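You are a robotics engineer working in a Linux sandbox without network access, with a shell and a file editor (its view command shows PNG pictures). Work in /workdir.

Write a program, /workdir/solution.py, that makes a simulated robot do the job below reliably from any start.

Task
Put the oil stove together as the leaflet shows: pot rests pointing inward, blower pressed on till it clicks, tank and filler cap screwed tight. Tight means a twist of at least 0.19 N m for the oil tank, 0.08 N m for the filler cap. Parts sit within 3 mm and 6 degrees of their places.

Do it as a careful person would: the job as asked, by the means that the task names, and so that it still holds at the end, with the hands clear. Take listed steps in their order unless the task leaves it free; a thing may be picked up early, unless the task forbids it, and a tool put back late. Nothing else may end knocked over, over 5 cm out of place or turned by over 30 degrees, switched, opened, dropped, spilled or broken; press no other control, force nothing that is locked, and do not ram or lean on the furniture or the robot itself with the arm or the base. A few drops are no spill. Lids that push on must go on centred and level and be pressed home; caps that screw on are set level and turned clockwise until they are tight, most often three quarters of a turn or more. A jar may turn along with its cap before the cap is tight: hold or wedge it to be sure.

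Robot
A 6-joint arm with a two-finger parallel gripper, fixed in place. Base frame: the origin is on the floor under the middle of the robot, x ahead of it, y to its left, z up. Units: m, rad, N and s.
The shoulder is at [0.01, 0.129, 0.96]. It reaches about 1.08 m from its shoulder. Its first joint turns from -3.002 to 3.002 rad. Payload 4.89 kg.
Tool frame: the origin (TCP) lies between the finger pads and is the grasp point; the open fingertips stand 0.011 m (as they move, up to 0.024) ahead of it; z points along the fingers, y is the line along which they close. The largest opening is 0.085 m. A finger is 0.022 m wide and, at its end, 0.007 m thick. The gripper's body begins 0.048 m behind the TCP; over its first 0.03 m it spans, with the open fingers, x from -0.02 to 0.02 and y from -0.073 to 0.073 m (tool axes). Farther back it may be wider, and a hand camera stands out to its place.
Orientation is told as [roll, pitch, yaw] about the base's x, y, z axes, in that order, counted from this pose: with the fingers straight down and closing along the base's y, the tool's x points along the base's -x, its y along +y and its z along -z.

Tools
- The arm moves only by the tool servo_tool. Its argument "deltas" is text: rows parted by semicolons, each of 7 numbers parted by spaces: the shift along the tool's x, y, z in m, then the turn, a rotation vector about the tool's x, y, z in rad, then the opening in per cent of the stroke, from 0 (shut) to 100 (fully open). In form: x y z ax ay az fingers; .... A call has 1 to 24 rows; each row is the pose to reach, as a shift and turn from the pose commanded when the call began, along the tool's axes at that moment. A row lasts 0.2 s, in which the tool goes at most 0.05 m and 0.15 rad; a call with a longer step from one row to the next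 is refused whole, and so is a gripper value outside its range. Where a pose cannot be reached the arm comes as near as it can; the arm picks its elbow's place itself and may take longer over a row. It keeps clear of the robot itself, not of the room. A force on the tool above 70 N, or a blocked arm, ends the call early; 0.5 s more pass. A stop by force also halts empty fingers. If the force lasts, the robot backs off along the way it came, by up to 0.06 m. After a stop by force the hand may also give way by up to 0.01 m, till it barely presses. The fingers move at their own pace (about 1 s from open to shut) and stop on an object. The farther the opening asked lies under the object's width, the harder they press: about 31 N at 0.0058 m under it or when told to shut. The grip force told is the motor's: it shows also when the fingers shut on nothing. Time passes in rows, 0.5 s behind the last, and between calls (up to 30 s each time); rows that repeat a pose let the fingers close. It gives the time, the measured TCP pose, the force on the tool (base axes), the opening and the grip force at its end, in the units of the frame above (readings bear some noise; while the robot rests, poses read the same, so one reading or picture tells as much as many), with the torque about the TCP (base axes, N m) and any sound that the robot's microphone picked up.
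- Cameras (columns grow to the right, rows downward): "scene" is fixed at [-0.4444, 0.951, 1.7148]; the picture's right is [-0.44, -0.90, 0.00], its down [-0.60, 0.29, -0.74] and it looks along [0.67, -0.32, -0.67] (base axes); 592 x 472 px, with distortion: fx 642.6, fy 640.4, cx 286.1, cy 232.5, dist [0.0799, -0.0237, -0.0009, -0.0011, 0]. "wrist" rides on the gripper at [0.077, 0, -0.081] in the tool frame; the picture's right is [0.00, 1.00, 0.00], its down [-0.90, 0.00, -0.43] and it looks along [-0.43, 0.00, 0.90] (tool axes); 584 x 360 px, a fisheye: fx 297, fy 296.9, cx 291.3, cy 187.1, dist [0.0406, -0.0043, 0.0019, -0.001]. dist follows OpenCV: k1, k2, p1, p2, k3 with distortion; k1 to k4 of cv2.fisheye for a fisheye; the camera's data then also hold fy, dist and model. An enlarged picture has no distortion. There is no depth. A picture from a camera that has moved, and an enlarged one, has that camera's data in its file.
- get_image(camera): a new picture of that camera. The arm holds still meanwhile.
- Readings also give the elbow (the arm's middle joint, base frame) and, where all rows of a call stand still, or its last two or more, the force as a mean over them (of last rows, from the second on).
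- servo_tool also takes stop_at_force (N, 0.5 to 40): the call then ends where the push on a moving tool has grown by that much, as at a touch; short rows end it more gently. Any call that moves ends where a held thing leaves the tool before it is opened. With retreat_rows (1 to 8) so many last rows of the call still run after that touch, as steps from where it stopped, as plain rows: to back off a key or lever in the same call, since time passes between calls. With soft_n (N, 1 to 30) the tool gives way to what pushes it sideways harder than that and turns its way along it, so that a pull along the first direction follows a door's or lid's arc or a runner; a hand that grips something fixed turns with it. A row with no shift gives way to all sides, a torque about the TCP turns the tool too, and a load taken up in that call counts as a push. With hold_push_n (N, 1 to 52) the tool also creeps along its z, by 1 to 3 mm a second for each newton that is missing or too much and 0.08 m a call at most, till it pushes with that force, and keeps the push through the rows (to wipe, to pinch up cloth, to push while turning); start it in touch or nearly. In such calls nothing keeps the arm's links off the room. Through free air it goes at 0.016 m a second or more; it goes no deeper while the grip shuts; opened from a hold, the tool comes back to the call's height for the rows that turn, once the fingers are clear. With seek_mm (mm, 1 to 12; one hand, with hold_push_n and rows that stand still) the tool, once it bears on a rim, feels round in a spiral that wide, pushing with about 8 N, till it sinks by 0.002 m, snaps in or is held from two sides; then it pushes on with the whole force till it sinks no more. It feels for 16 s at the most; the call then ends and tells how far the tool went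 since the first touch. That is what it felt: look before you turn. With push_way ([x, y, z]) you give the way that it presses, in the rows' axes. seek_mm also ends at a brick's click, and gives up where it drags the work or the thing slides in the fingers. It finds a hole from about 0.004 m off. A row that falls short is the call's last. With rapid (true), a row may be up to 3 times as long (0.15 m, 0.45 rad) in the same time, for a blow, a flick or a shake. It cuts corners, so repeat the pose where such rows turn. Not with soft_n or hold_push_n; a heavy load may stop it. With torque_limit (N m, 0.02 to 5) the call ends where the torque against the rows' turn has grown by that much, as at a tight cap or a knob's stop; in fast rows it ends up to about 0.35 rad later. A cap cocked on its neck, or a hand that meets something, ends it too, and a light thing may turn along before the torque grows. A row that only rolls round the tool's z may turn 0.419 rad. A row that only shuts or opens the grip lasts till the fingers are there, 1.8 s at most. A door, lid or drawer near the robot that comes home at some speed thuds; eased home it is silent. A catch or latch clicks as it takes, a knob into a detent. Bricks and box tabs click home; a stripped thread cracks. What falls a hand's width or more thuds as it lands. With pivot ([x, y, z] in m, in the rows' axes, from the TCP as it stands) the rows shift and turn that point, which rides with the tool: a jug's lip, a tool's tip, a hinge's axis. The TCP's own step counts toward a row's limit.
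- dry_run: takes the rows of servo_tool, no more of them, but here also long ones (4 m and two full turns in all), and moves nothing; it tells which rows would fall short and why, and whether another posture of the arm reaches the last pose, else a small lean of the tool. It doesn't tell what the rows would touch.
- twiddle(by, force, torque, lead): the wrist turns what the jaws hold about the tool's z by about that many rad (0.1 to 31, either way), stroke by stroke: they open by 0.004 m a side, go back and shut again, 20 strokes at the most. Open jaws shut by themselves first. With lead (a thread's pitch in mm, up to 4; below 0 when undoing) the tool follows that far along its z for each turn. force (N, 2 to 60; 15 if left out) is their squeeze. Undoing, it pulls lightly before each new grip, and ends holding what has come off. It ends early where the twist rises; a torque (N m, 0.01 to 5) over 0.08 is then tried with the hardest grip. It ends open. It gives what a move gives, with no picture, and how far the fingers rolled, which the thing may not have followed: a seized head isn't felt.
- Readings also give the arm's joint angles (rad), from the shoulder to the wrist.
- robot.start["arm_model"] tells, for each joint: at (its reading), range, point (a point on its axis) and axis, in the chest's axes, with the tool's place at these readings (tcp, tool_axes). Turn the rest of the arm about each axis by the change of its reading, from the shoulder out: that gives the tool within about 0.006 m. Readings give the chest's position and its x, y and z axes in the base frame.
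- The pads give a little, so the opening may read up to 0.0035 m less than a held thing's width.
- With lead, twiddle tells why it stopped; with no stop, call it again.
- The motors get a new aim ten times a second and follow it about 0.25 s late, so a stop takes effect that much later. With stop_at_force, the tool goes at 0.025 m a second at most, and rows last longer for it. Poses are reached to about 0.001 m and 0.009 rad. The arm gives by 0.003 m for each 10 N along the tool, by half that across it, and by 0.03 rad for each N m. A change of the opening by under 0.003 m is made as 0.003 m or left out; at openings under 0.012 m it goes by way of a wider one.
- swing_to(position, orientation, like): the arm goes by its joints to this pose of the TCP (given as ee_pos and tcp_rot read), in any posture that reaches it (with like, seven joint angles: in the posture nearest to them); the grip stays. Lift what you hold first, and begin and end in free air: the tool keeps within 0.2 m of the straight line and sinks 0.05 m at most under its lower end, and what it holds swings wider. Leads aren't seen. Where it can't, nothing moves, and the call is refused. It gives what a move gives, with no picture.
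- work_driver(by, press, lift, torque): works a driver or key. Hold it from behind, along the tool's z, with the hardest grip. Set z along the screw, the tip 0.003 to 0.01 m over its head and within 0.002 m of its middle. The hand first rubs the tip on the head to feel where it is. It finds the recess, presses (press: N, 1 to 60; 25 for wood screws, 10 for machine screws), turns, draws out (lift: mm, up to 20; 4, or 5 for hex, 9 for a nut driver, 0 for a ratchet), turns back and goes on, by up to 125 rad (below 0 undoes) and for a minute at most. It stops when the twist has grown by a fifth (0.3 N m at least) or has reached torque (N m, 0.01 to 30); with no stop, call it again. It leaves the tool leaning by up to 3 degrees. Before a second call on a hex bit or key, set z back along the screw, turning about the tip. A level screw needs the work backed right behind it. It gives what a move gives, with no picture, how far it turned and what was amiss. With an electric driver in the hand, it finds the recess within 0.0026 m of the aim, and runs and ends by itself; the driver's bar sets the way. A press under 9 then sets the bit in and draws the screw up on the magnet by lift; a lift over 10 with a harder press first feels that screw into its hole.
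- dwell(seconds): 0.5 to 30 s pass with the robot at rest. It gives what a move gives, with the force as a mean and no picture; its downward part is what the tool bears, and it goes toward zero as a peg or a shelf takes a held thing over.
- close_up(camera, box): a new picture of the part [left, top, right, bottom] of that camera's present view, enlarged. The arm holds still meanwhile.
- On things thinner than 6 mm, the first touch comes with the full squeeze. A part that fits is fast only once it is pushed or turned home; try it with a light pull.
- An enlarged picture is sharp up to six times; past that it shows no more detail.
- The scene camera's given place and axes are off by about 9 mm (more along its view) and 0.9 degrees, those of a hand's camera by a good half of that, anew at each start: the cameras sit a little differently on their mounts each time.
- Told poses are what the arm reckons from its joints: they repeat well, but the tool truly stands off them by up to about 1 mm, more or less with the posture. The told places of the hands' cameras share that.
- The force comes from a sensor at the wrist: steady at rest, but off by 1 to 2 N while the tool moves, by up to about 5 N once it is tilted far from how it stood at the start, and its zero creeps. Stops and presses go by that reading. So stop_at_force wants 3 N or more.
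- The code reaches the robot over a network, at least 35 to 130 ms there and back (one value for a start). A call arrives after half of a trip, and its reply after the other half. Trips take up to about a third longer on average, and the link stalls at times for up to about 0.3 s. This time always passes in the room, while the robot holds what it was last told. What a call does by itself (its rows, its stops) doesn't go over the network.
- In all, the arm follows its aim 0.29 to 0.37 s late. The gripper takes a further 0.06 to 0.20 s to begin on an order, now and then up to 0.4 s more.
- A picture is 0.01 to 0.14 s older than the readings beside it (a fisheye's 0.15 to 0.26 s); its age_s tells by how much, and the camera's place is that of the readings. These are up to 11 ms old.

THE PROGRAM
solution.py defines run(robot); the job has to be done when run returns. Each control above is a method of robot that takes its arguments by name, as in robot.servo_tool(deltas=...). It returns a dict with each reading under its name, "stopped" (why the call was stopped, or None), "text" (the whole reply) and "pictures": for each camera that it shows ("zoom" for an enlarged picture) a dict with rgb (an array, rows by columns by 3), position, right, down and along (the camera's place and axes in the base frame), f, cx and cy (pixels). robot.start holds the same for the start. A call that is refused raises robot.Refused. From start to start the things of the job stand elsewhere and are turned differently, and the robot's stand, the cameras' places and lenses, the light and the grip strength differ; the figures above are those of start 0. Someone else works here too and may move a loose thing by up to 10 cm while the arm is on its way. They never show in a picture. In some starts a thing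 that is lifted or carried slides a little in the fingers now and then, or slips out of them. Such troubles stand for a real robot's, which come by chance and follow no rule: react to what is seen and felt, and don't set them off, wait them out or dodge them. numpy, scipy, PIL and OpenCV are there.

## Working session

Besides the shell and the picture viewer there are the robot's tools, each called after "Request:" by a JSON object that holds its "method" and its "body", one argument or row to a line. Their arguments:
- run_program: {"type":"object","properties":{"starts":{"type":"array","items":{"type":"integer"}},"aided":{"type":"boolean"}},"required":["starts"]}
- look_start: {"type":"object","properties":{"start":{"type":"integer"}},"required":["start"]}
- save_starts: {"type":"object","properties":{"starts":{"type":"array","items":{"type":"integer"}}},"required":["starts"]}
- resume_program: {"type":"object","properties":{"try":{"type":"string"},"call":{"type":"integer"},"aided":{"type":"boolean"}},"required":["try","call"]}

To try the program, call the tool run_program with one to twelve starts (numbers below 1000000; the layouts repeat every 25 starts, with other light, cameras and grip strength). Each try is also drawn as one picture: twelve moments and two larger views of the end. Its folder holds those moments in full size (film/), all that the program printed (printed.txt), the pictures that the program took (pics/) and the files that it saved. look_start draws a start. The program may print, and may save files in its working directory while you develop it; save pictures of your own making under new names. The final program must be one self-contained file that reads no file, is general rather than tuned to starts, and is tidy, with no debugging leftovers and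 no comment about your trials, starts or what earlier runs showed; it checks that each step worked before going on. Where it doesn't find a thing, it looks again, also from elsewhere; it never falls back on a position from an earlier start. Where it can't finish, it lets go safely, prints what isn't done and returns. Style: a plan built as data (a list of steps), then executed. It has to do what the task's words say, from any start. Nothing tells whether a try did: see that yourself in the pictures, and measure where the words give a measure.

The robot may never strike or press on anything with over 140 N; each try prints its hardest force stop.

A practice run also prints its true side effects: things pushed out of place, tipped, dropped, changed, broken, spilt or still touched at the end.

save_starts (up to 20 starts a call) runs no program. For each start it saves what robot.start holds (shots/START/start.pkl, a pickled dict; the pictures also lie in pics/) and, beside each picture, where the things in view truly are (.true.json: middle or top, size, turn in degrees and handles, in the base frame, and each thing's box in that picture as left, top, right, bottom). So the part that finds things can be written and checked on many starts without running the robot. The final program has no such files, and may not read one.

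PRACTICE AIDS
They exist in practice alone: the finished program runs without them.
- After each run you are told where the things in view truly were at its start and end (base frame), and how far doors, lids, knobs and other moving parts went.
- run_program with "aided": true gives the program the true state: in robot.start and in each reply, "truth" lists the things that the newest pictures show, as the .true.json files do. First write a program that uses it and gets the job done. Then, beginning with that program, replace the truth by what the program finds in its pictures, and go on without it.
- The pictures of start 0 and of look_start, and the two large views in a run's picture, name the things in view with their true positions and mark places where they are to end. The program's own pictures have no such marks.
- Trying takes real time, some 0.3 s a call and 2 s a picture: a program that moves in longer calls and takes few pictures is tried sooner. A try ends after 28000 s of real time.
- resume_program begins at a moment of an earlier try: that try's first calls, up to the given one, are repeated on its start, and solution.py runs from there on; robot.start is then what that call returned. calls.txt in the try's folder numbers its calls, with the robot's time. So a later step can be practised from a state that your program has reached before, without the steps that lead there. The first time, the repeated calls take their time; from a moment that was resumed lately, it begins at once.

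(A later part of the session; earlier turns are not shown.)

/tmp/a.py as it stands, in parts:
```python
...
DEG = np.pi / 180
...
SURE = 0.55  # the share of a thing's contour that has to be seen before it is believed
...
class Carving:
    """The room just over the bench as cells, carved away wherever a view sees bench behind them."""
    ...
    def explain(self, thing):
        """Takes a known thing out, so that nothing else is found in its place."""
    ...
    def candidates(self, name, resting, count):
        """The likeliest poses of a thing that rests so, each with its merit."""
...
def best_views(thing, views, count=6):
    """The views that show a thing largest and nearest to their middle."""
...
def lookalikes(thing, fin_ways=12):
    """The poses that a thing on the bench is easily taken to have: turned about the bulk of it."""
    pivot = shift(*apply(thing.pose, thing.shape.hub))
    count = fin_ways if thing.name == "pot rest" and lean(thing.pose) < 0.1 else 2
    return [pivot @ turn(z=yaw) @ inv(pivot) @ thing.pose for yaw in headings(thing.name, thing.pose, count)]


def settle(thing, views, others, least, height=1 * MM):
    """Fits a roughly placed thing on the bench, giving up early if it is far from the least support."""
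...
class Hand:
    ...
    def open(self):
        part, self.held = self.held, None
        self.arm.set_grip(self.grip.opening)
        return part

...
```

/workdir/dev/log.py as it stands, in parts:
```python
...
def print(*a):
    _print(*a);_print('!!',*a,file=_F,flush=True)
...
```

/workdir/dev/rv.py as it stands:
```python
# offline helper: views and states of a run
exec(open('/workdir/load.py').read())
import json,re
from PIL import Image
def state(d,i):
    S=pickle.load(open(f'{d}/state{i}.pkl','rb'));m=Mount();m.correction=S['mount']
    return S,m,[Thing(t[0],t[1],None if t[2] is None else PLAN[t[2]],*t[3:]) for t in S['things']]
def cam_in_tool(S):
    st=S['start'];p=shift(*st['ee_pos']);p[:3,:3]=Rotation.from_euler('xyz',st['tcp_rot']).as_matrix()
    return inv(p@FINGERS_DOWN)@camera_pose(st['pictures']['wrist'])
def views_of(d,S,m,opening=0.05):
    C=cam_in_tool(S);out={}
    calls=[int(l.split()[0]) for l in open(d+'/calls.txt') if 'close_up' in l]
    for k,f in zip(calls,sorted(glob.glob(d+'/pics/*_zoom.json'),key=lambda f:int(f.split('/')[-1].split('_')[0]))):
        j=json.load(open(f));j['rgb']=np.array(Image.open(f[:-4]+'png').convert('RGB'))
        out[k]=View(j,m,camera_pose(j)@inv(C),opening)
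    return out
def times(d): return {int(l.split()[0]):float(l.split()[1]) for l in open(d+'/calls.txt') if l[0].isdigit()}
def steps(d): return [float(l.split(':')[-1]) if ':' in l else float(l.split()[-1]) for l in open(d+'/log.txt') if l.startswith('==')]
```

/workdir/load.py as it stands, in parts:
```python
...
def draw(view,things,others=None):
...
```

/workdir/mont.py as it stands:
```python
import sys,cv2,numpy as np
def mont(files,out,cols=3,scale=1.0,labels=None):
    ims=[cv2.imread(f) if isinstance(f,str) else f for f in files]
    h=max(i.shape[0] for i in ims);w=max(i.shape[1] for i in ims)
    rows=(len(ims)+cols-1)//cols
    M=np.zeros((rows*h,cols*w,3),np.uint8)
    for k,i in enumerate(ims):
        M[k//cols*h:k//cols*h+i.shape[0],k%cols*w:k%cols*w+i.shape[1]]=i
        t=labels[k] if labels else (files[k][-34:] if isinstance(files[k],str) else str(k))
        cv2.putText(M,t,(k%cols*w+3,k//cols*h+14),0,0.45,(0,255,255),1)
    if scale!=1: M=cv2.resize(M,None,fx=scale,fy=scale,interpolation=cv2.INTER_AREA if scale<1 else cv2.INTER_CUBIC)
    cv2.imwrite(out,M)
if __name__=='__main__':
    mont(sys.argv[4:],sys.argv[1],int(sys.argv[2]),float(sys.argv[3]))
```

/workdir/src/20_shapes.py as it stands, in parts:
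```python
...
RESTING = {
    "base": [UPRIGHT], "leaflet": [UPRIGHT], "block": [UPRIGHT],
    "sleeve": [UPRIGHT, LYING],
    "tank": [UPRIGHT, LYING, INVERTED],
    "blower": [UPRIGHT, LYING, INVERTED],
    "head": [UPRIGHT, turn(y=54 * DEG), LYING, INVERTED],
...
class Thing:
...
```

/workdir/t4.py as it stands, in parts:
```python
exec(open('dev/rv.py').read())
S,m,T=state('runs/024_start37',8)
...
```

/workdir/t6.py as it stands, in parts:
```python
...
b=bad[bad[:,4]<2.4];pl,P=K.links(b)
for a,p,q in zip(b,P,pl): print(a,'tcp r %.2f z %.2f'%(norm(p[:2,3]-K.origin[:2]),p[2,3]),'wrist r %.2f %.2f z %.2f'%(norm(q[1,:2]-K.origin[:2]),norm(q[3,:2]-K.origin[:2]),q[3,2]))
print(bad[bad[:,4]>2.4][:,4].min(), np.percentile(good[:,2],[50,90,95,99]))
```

View /workdir/v/m.jpg

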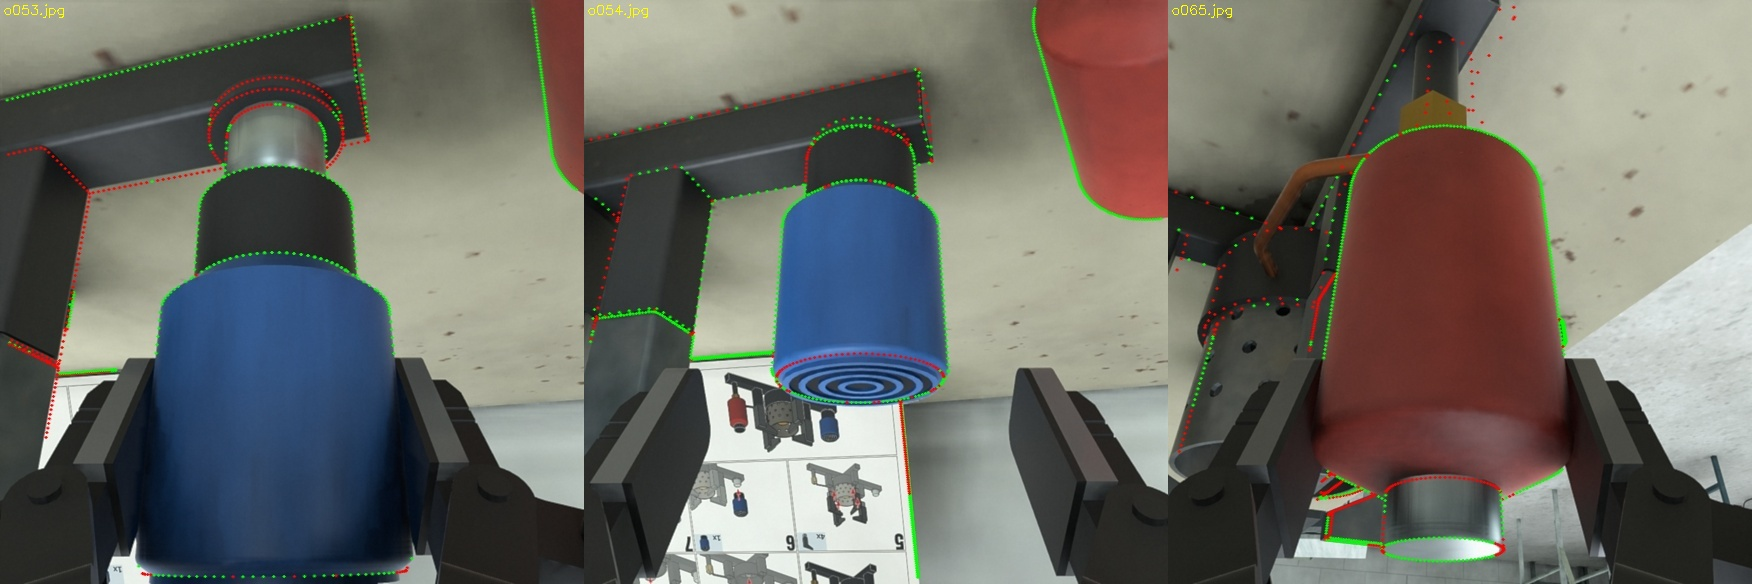

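```bash
cd /workdir && grep 'found pot' runs/030_start65/log.txt | head -1; grep -e '^== pot' -e '^move' runs/030_start65/log.txt | tail -8 | cut -c1-170;  grep -A9 '== pot rest 4' runs/030_start65/log.txt | cut -c1-150; n=$(grep -A4 '== pot rest 4' runs/030_start65/log.txt | grep -o '#[0-9]*' | head -1 | tr -d '#'); cd runs/030_start65; python ../../mont.py ../../v/m.jpg 3 1 o0$n.jpg o0$((n+1)).jpg o0$((n+2)).jpg
```

```text
found pot rest <984.0 273.9 739.4 mm 0.0 -0.0 -81.8 deg> <600.4 325.3 739.1 mm -0.0 -0.0 -168.1 deg> <827.1 404.4 739.2 mm 0.0 -0.0 -22.5 deg> <731.5 304.1 739.0 mm 0.0 -0.0 -103.7 deg>
== pot rest 1 into a socket, fin inward : 224.4
move True <600.4 325.3 739.1 mm -0.0 -0.0 -168.1 deg> <0.0 0.0 93.6 mm 180.0 -0.0 0.0 deg> <680.5 614.4 795.8 mm -0.0 -0.0 -130.2 deg>
== pot rest 2 into a socket, fin inward : 265.1
move True <731.5 304.1 739.0 mm 0.0 -0.0 -103.7 deg> <0.0 0.0 93.6 mm 0.0 180.0 0.0 deg> <572.0 486.3 795.5 mm 0.0 0.0 49.8 deg>
== pot rest 3 into a socket, fin inward : 310.9
move True <827.1 404.4 739.2 mm 0.0 -0.0 -22.5 deg> <0.0 0.0 93.6 mm 0.0 180.0 0.0 deg> <562.3 605.0 796.1 mm -0.0 -0.0 -40.3 deg>
== pot rest 4 into a socket, fin inward : 349.2
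move False <984.0 273.9 739.4 mm 0.0 -0.0 -81.8 deg> <-0.0 -7.5 60.9 mm -104.1 104.1 37.9 deg> <671.7 320.3 739.2 mm 0.0 0.0 -60.0 deg>
== pot rest 4 into a socket, fin inward : 349.2
move False <984.0 273.9 739.4 mm 0.0 -0.0 -81.8 deg> <-0.0 -7.5 60.9 mm -104.1 104.1 37.9 deg> <671.7 320.3 739.2 mm 0.0 0.0 -60.0 deg>
confirm pot rest [0.843 0.489 0.769 0.404]
loose 0.8432 <0.3 -0.4 -0.2 mm 0.0 0.0 0.5 deg> #44
gripped 0.0248 0.0248
held [0.636 0.718 0.651 0.66] <2.8 0.1 -4.5 mm -0.0 -7.2 0.0 deg> #45
held [0.757 0.74 0.652 0.65] <0.0 0.2 -0.2 mm 0.4 -0.0 -0.2 deg> #46
put down 0.003137 [-0.2 0 2.9]
confirm pot rest [0.111 0.167 0.148 0.0865]
loose 0.1675 <-0.8 6.4 0.1 mm -0.0 0.0 91.5 deg> #47
```

View /workdir/v/m.jpg

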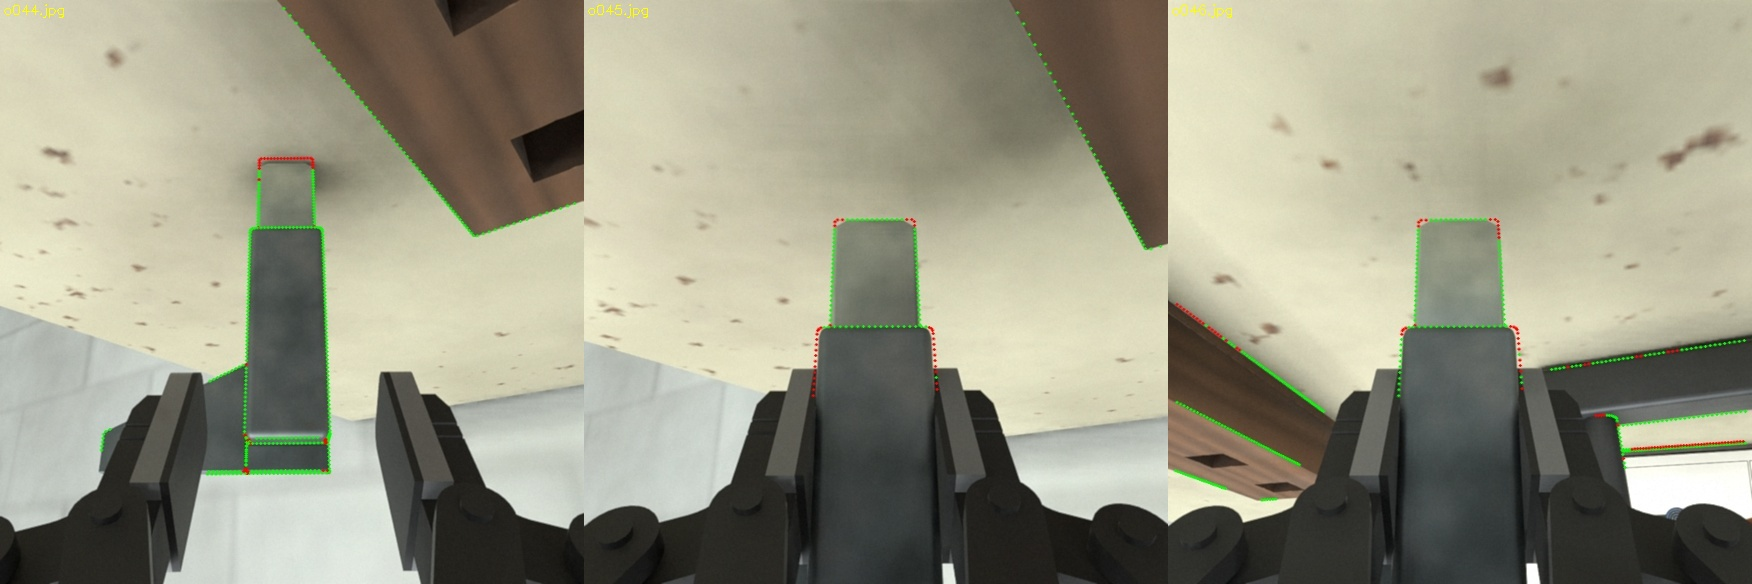

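View /workdir/runs/030_start65/film.png

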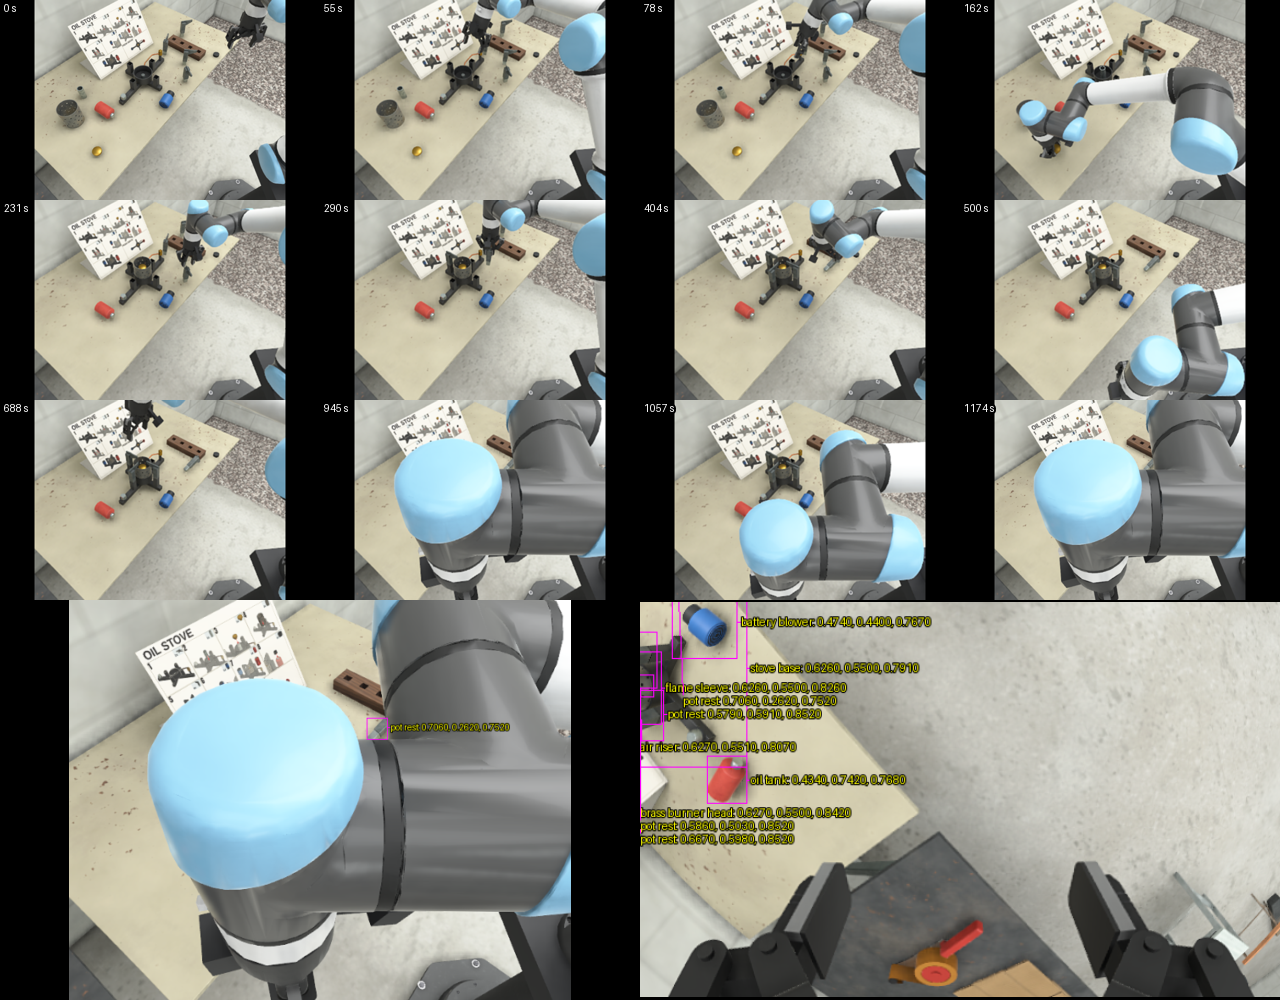

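```bash
cd /workdir && cat > t7.py <<'E'
exec(open('dev/rv.py').read())
import sys
d='runs/030_start65'
S,m,T=state(d,6);V=views_of(d,S,m,0.085);t=times(d);t0=steps(d)[6]
ks=[k for k in V if t[k]>t0];print([(k,t[k]) for k in ks[:22]])
views=[V[k] for k in ks[4:8]]
T=[x for x in T if x.step or x.name!='pot rest']
c=Carving(views,S['hue'],S['z']);[c.explain(x) for x in T];ims=[]
best=[]
for r in RESTING['pot rest'][1:]:
  for merit,place in c.candidates('pot rest',r,4):
    for pose in lookalikes(Thing('pot rest',place)):
        th=Thing('pot rest',pose);s=settle(th,best_views(th,views),T,SURE)
        print('%.2f %.2f'%(merit,s),th.centre,'%.0f'%(np.arctan2(th.pose[1,2],th.pose[0,2])/DEG));best.append((s,th))
th=max(best,key=lambda b:b[0])[1]
ims=[draw(v,[th],T) for v in views]
ims.append(np.uint8(255*np.clip(np.dstack([c.filled['grey'][0],c.filled['grey'][1],c.filled['grey'][2]]),0,1)).repeat(2,0).repeat(2,1)[::-1])
mont(ims,'v/m.jpg',3,1)
E
python t7.py
```

```text
[(184, 349.3), (187, 356.2), (193, 366.0), (196, 372.6), (203, 381.9), (209, 390.8), (212, 395.4), (215, 400.6), (218, 405.5), (221, 415.9), (224, 420.6), (227, 425.8), (230, 430.7), (234, 438.8), (237, 442.4), (240, 446.0), (243, 449.7), (246, 453.3), (249, 457.0), (252, 460.6), (255, 464.2), (258, 467.9)]
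0.60 0.19 [0.6979 0.2416 0.7526] 124
0.60 0.30 [0.7203 0.2853 0.7518] -56
0.60 0.00 [0.6106 0.6364 0.7516] 15
0.60 0.00 [0.6403 0.5992 0.7516] -165
0.57 0.00 [0.6443 0.6256 0.7516] 180
0.57 0.00 [0.6252 0.6692 0.7516] -0
0.57 0.19 [0.716  0.5616 0.751 ] -109
0.57 0.09 [0.667  0.5616 0.7516] 78
0.62 0.16 [0.7014 0.2514 0.752 ] -45
0.62 0.21 [0.7393 0.2621 0.7516] 131
0.54 0.00 [0.6106 0.6343 0.7516] -15
0.54 0.00 [0.6403 0.6715 0.7516] 165
0.53 0.21 [0.7141 0.557  0.7517] 89
0.53 0.17 [0.6766 0.565  0.7507] -89
0.51 0.00 [0.5574 0.6245 0.7516] -30
0.51 0.00 [0.5957 0.6527 0.7516] 150
0.70 0.30 [0.7023 0.2736 0.7742] -55
0.70 0.23 [0.7112 0.261  0.7722] 125
0.66 0.00 [0.6243 0.6514 0.7734] -15
0.66 0.00 [0.6427 0.6464 0.7734] 165
0.63 0.16 [0.7042 0.5745 0.7736] -103
0.63 0.27 [0.6886 0.5578 0.7727] 79
0.58 0.00 [0.6363 0.6274 0.7734] -150
0.58 0.00 [0.6198 0.6178 0.7734] 30
```

View /workdir/v/m.jpg

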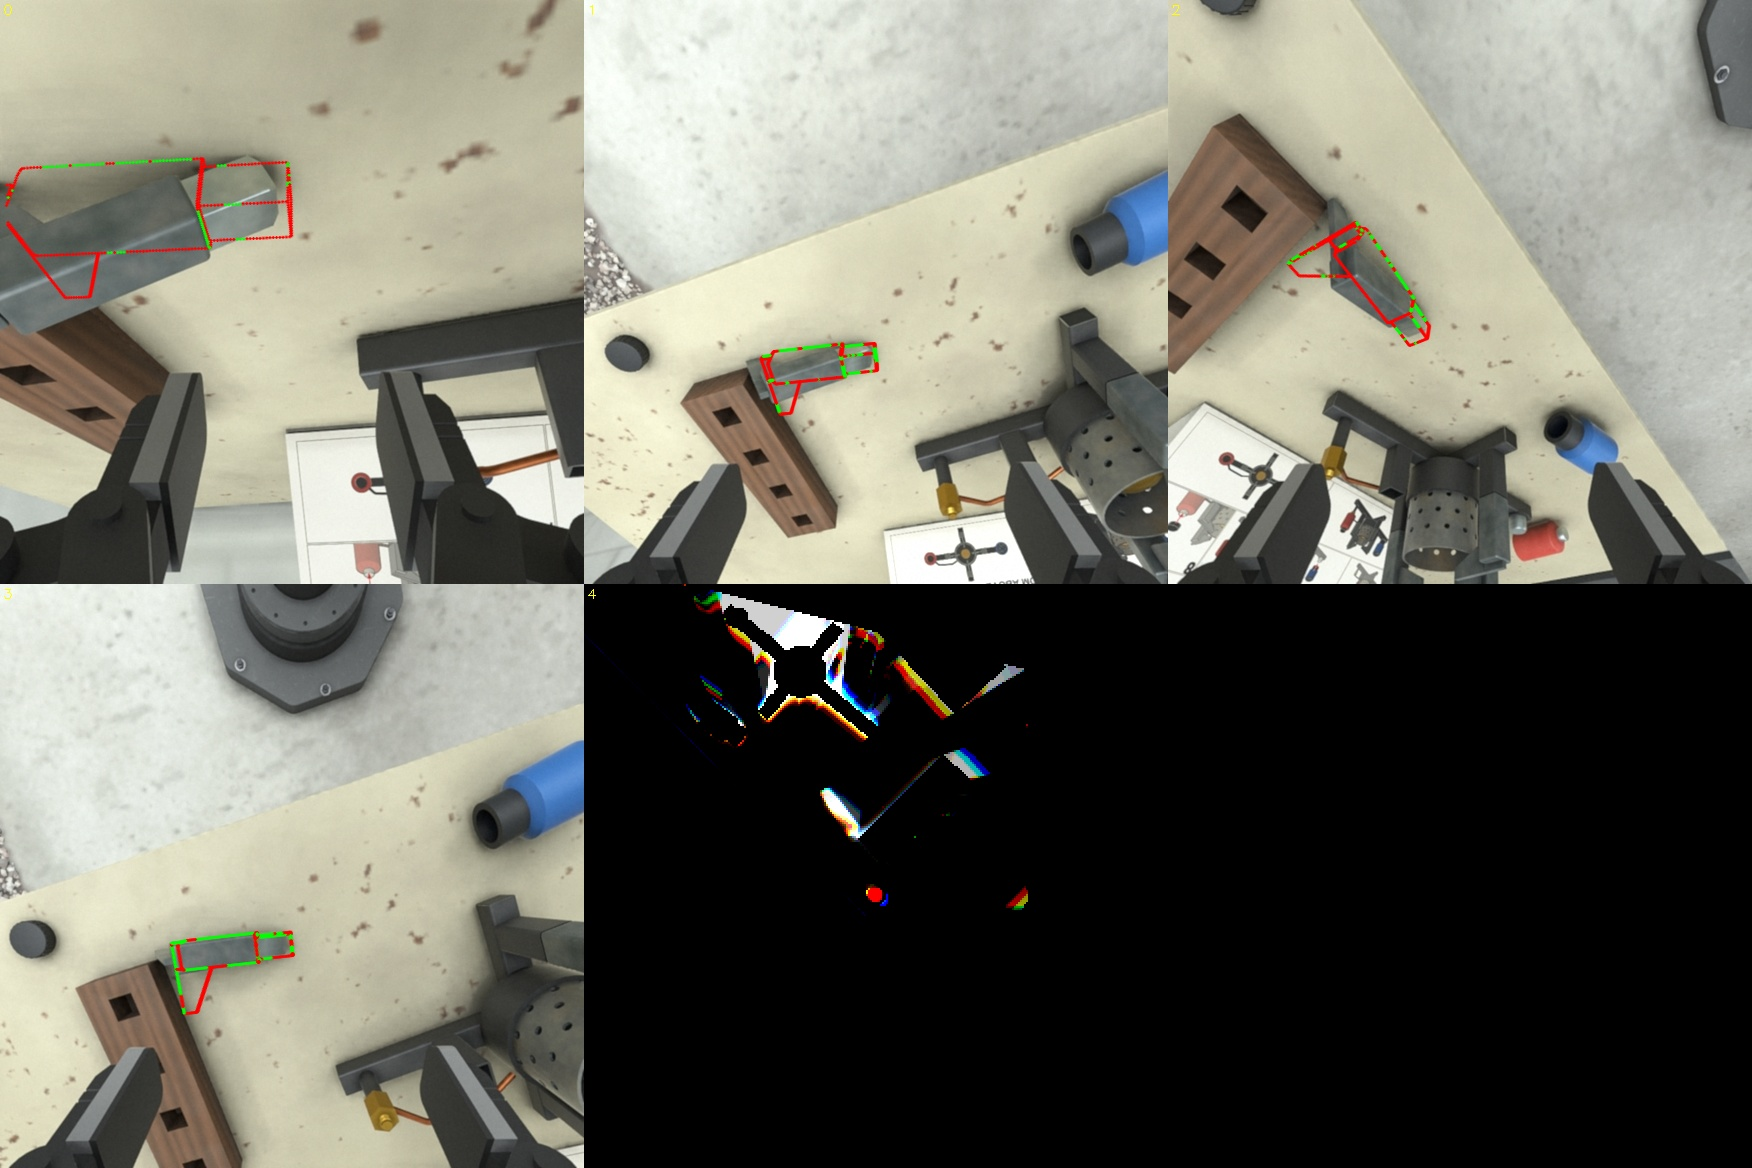

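```bash
cd /workdir && wc -l src/*.py && cat src/10_geom.py src/20_shapes.py
```

```text
   79 src/10_geom.py
  230 src/20_shapes.py
  377 src/30_vision.py
  136 src/40_arm.py
   94 src/50_bench.py
  167 src/60_grasps.py
   38 src/70_plan.py
  157 src/80_hand.py
  192 src/85_eyes.py
  279 src/90_job.py
 1749 total
"""Puts the oil stove together in the order of its leaflet.

The parts are found and measured by fitting their known shapes to the pictures of the hand's
camera.  Each step of PLAN brings one part upright into the hand, lines it up over its seat by
sight, seats it by feel, and looks at the result.  Poses are 4x4 matrices; units are m, rad, N.
"""
import functools
import itertools
from dataclasses import dataclass

import cv2
import numpy as np
from numpy.linalg import inv, norm
from scipy.ndimage import maximum_filter
from scipy.spatial import ConvexHull, cKDTree
from scipy.spatial.transform import Rotation

MM = 0.001
DEG = np.pi / 180


class Setback(Exception):
    """Something did not go as planned; the step can be taken up again."""


# ------------------------------------------------------------------------------------ geometry

def shift(x=0.0, y=0.0, z=0.0):
    pose = np.eye(4)
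    pose[:3, 3] = x, y, z
    return pose


def turn(x=0.0, y=0.0, z=0.0):
    """The rotation with this rotation vector."""
    pose = np.eye(4)
    pose[:3, :3] = Rotation.from_rotvec([x, y, z]).as_matrix()
    return pose


def apply(pose, points):
    return points @ pose[:3, :3].T + pose[:3, 3]


def rotation_vector(pose):
    return Rotation.from_matrix(pose[..., :3, :3]).as_rotvec()


def gap(first, second):
    """Distance and angle between two poses."""
    step = inv(first) @ second
    return norm(step[:3, 3]), norm(rotation_vector(step))


def line(start, end, step=0.04, angle_step=0.12):
    """Poses on the straight way from start (left out) to end."""
    distance, angle = gap(start, end)
    count = max(1, int(np.ceil(max(distance / step, angle / angle_step))))
    whole = inv(start) @ end
    return [start @ shift(*whole[:3, 3] * part) @ turn(*rotation_vector(whole) * part)
            for part in np.arange(1, count + 1) / count]


def resample(poses, step, angle_step):
    """The way through these poses (the first left out) in steps no longer than this."""
    return [pose for start, end in zip(poses, poses[1:]) for pose in line(start, end, step, angle_step)]


def lean(pose):
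    """Angle between a pose's z axis and the vertical."""
    return np.arccos(np.clip(pose[2, 2], -1, 1))


def heading(pose):
    return np.arctan2(pose[1, 0], pose[0, 0])


FINGERS_DOWN = np.diag([-1.0, 1.0, -1.0, 1.0])


# -------------------------------------------------------------------------------------- shapes
# Shapes are drawn in mm, as stacks of rings.  A part's frame is at its foot with z up, as it
# sits on the finished stove.  The base's x points to the valve, a pot rest's x along its fin.

def outline(corners, phase=0.0):
    angles = phase + np.arange(corners) * 2 * np.pi / corners
    return np.c_[np.cos(angles), np.sin(angles)]


def square(half, rounding=0.0):
    corners = outline(4, np.pi / 4) * np.sqrt(2) * (half - rounding)
    if not rounding:
        return corners
    return np.repeat(corners, 3, axis=0) + rounding * outline(8)[[0, 1, 2, 2, 3, 4, 4, 5, 6, 6, 7, 0]]


def loft(section, profile, place=np.eye(4)):
    """The solid swept by a section as it is scaled and raised by the profile's (scale, z)."""
    return apply(place, np.array([np.c_[section * scale, np.full(len(section), z)] for scale, z in profile]))


def lathe(profile, x=0.0):
    return loft(outline(40) * 1.002, profile, shift(x))


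def prism(section, low, high, place=np.eye(4)):
    middle = np.mean(section, axis=0)
    return loft(section - middle, [(0, low), (1, low), (1, high), (0, high)], place @ shift(*middle))


def plate(corners, half_thickness):
    """A flat piece with these (x, z) corners."""
    return prism(np.array(corners, float), -half_thickness, half_thickness, turn(x=90 * DEG))


def pipe(start, end, radius):
    way = np.subtract(end, start)
    place = shift(*start) @ turn(z=np.arctan2(way[1], way[0])) @ turn(y=np.arccos(way[2] / norm(way)))
    return prism(outline(8) * radius, 0, norm(way), place)


def thinned(points, spacing):
    """Indices of one point from each cube of this size."""
    return np.unique(np.floor(points / spacing), axis=0, return_index=True)[1]


class Shape:
    """Faces, edge samples and surface points of a rigid thing made of (paint, solid) pieces.

    Pieces without paint only count as obstacles.
    """

    def __init__(self, *pieces):
        self.solids = [solid * MM for paint, solid in pieces if paint]
        faces, edges, skin, paints = [], [], [], []
        for paint, solid in pieces:
            rings, onward = solid * MM, np.roll(solid * MM, -1, axis=1)
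            quads = np.stack([rings[:-1], onward[:-1], onward[1:], rings[1:]], axis=2)
            normals = np.cross(quads[:, :, 2] - quads[:, :, 0], quads[:, :, 3] - quads[:, :, 1])
            normals /= norm(normals, axis=2, keepdims=True)
            skin.append(np.vstack([self.cover(quad) for quad in quads.reshape(-1, 4, 3)]))
            paints += [paint] * len(skin[-1])
            if paint:
                faces.append(np.concatenate([quads, normals[:, :, None]], axis=2).reshape(-1, 5, 3))
                for ends, axis in ((rings[1:], 1), (onward[:-1], 0)):
                    edge = np.stack([rings[:-1], ends, normals, np.roll(normals, 1, axis)], axis=2)
                    edges.append(edge.reshape(-1, 4, 3))
        faces, edges, skin = np.vstack(faces), np.vstack(edges), np.vstack(skin)
        self.quads, self.normals = faces[:, :4], faces[:, 4]
        keep = thinned(skin, 3.5 * MM)
        self.skin, self.paints = skin[keep], np.array(paints)[keep]
        self.corners = np.vstack([solid.reshape(-1, 3) for solid in self.solids])
        self.centre = (self.corners.min(axis=0) + self.corners.max(axis=0)) / 2
        self.radius = norm(self.corners - self.centre, axis=1).max()
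        self.hub = self.skin[self.paints == max(set(paints), key=paints.count)].mean(axis=0) * [0, 0, 1]
        self.tree = cKDTree(self.skin)
        self.spheres = np.pad(self.skin[thinned(self.skin, 9 * MM)], ((0, 0), (0, 1)), constant_values=1 * MM)

        lengths, bends = norm(edges[:, 1] - edges[:, 0], axis=1), np.sum(edges[:, 2] * edges[:, 3], axis=1)
        spacing = min(self.radius / 50, 2 * MM)
        counts = np.where((lengths > 1e-6) & (bends < 0.9999), np.ceil(lengths / spacing), 0).astype(int)
        edges = np.repeat(edges, counts, axis=0)
        parts = np.concatenate([(np.arange(count) + 0.5) / count for count in counts if count])
        self.edge_ways = edges[:, 1] - edges[:, 0]
        self.edge_points = edges[:, 0] + parts[:, None] * self.edge_ways
        self.edge_sides = edges[:, 2:]
        self.edge_sharp = np.repeat(bends < 0.64, counts)

    @staticmethod
    def cover(quad):
        a, b, c, d = quad
        across = np.linspace(0, 1, int(max(norm(b - a), norm(c - d)) / (3 * MM)) + 2)[:, None, None]
        along = np.linspace(0, 1, int(norm(d - a) / (3 * MM)) + 2)[None, :, None]
        return ((a + (b - a) * across) * (1 - along) + (d + (c - d) * across) * along).reshape(-1, 3)

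    def distances(self, points, limits):
        """Distance of the points from the surface; exact only where it is under their limits."""
        found = norm(points - np.clip(points, self.tree.mins, self.tree.maxes), axis=1)
        found[found < limits] = self.tree.query(points[found < limits], eps=0.03)[0]
        return found

    def contours(self, eye):
        """Indices of the edge samples that are outlines or creases as seen from the eye."""
        facing = np.einsum("nij,nj->ni", self.edge_sides, eye - self.edge_points) > 0
        return np.flatnonzero((facing[:, 0] != facing[:, 1]) | (self.edge_sharp & facing[:, 0]))

    def hides(self, eye, points):
        """Which of the points this shape hides from the eye."""
        rays = points - eye
        lengths = norm(rays, axis=1)
        near = norm(np.cross(rays, self.centre - eye), axis=1) < self.radius * lengths
        hidden = np.zeros(len(points), bool)
        if near.any():
            depths = np.sum((self.quads[:, 0] - eye) * self.normals, axis=1)
            quads, normals, rays = self.quads[depths < 0] - eye, self.normals[depths < 0], rays[near]
            hit = depths[depths < 0] / np.minimum(rays @ normals.T, -1e-12) < 1 - 1.5 * MM / lengths[near, None]
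            for corner in range(4):
                hit &= rays @ np.cross(quads[:, corner - 1], quads[:, corner]).T <= 1e-15
            hidden[near] = hit.any(axis=1)
        return hidden


def base_shape():
    socket = [(0, 25), (1, 25), (1, 85), (0.85, 85), (0.85, 26), (0, 26)]
    feed = [(165, 10, 80), (120, 45, 66), (60, 45, 57), (35, 35, 50)]
    return Shape(
        ("grey", prism(square(12.5, 2), -190, 190, shift(z=12.5) @ turn(y=90 * DEG))),
        ("grey", prism(square(12.5, 2), -115, 115, shift(z=12.5) @ turn(x=90 * DEG))),
        ("grey", lathe([(0, 25), (50, 25), (50, 70), (45.6, 70), (45.6, 30), (11, 30), (11, 47), (9.1, 50), (0, 50)])),
        *[("grey", loft(square(12.3, 1.5), socket, shift(*84 * way))) for way in outline(4)],
        ("grey", lathe([(0, 25), (19, 25), (19, 29), (14, 29), (14, 46.3), (12, 50), (0, 50)], -165)),
        ("grey", lathe([(0, 25), (8, 25), (8, 68), (0, 68)], 165)),
        ("brass", prism(outline(6, 30 * DEG) * 12, 68, 93, shift(165))),
        ("brass", lathe([(0, 93), (3.9, 93), (3.9, 101), (0, 101)], 165)),
        *[("", pipe(start, end, 4)) for start, end in zip(feed, feed[1:])])


def tube_shape(inner, outer, height):
    return Shape(("grey", lathe([(inner, 0), (outer, 0), (outer, height), (inner, height), (inner, 0)])))


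SHAPES = {
    "base": base_shape(),
    "leaflet": Shape(("paper", plate([(0, 2), (3, 0), (137, 265), (134, 267)], 210)),
                     ("", plate([(0, 0), (193, 0), (136, 260), (130, 260)], 200))),
    "block": Shape(("wood", prism(square(1) * [120, 35], 0, 36))),
    "sleeve": tube_shape(42.4, 44.8, 108),
    "tank": Shape(("red", lathe([(0, 0), (28, 0), (28, 74.6), (26.9, 76), (12.8, 83), (0, 83)])),
                  ("grey", lathe([(0, 83), (11.8, 83), (11.8, 93.6), (0, 93.6)]))),
    "blower": Shape(("grey", lathe([(14.5, 0), (20, 0), (20, 23), (14.5, 23), (14.5, 0)])),
                    ("blue", lathe([(0, 23), (20, 23), (27, 30), (27, 81.5), (25.5, 84), (0, 84)]))),
    "head": Shape(("brass", lathe([(0, 0), (9.6, 0), (10.6, 1.5), (10.6, 13.7), (19.9, 13.7), (19.9, 22.9),
                                   (13.9, 26), (7, 26.8), (0, 27)]))),
    "pot rest": Shape(("grey", prism(square(9.75), 0, 31.7)),
                      ("grey", loft(square(12.4, 2), [(0, 31.7), (1, 31.7), (1, 100.5), (0.9, 102), (0, 102)])),
                      ("grey", plate([(-12.3, 102), (12.4, 102), (12.4, 110), (-12.3, 110)], 2.9)),
                      ("grey", plate([(12.4, 76.4), (56, 98.2), (56, 110), (12.4, 110)], 2.9))),
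    "riser": tube_shape(11.7, 15, 70),
    "cap": Shape(("grey", lathe([(0, 12), (12.5, 12), (12.5, 0), (17.1, 0), (17.1, 14.1), (16.2, 15), (0, 15)]))),
}
FIXTURES = ("base", "leaflet", "block")
COUNTS = {name: 4 if name == "pot rest" else 1 for name in SHAPES}
BASE_FEET = 2 * MM

# The ways in which a thing can rest on the bench, as turns from upright.
UPRIGHT, LYING, INVERTED = np.eye(4), turn(y=90 * DEG), turn(y=180 * DEG)
RESTING = {
    "base": [UPRIGHT], "leaflet": [UPRIGHT], "block": [UPRIGHT],
    "sleeve": [UPRIGHT, LYING],
    "tank": [UPRIGHT, LYING, INVERTED],
    "blower": [UPRIGHT, LYING, INVERTED],
    "head": [UPRIGHT, turn(y=54 * DEG), LYING, INVERTED],
    "pot rest": [UPRIGHT, turn(x=90 * DEG), turn(x=-90 * DEG), turn(y=-90 * DEG)],
    "riser": [UPRIGHT, LYING],
    "cap": [UPRIGHT, LYING, INVERTED],
}


def is_round(name):
    return name not in FIXTURES + ("pot rest",)


def stance(name, resting):
    """The pose of a thing that rests so on the plane z = 0, the middle of its axis over the origin."""
    shape = SHAPES[name]
    x, y, _ = apply(resting, shape.centre * [0, 0, 1])
    return shift(-x, -y, BASE_FEET * (name == "base") - apply(resting, shape.corners)[:, 2].min()) @ resting


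def headings(name, resting, count):
    """The turns about the vertical that make a difference to a thing resting so."""
    if is_round(name) and abs(resting[2, 2]) > 0.99:
        return [0.0]
    return np.arange(count) * 2 * np.pi / count


@dataclass(eq=False)
class Thing:
    name: str
    pose: np.ndarray
    step: object = None      # the step that has put it on the stove
    seat: np.ndarray = None  # its place there, in the frame of the thing that carries it

    @property
    def shape(self):
        return SHAPES[self.name]

    @property
    def centre(self):
        return apply(self.pose, self.shape.centre)


@functools.cache
def hand_spheres(opening):
    """The hand as spheres (x, y, z, radius) in the tool's frame: the fingers, and the rest."""
    half, tip = opening / 2 / MM, fingertip(opening) / MM

    def rod(start, end, count, xs, radius):
        return [(x, side * y, z, radius) for y, z in np.linspace(start, end, count) for x in xs for side in (1, -1)]

    fingers = (rod((half + 3.6, tip - 3.5), (half + 3.6, tip - 34), 6, (-7.5, -2.5, 2.5, 7.5), 3.6)
               + rod((half + 9, tip - 12), (half + 9, tip - 36), 4, (-4.5, 4.5), 5.8)
               + rod((half + 7, tip - 45), (14, -77), 5, (-12, 0, 12), 7)
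               + rod((half + 25, tip - 49), (55 + half / 4, -63 - half * 0.58), 5, (-7, 7), 8)
               + rod((11, -70), (22, -90), 2, (0,), 21))
    body = (rod((20, -118), (20, -118), 1, (-20, 20), 18) + rod((6, -97), (6, -112), 2, (-42,), 18)
            + [(81, 0, -102, 23), (55, 0, -116, 15), (0, 0, -140, 42), (0, 0, -172, 44), (0, 0, -205, 46)])
    return np.array(fingers) * MM, np.array(body) * MM
```

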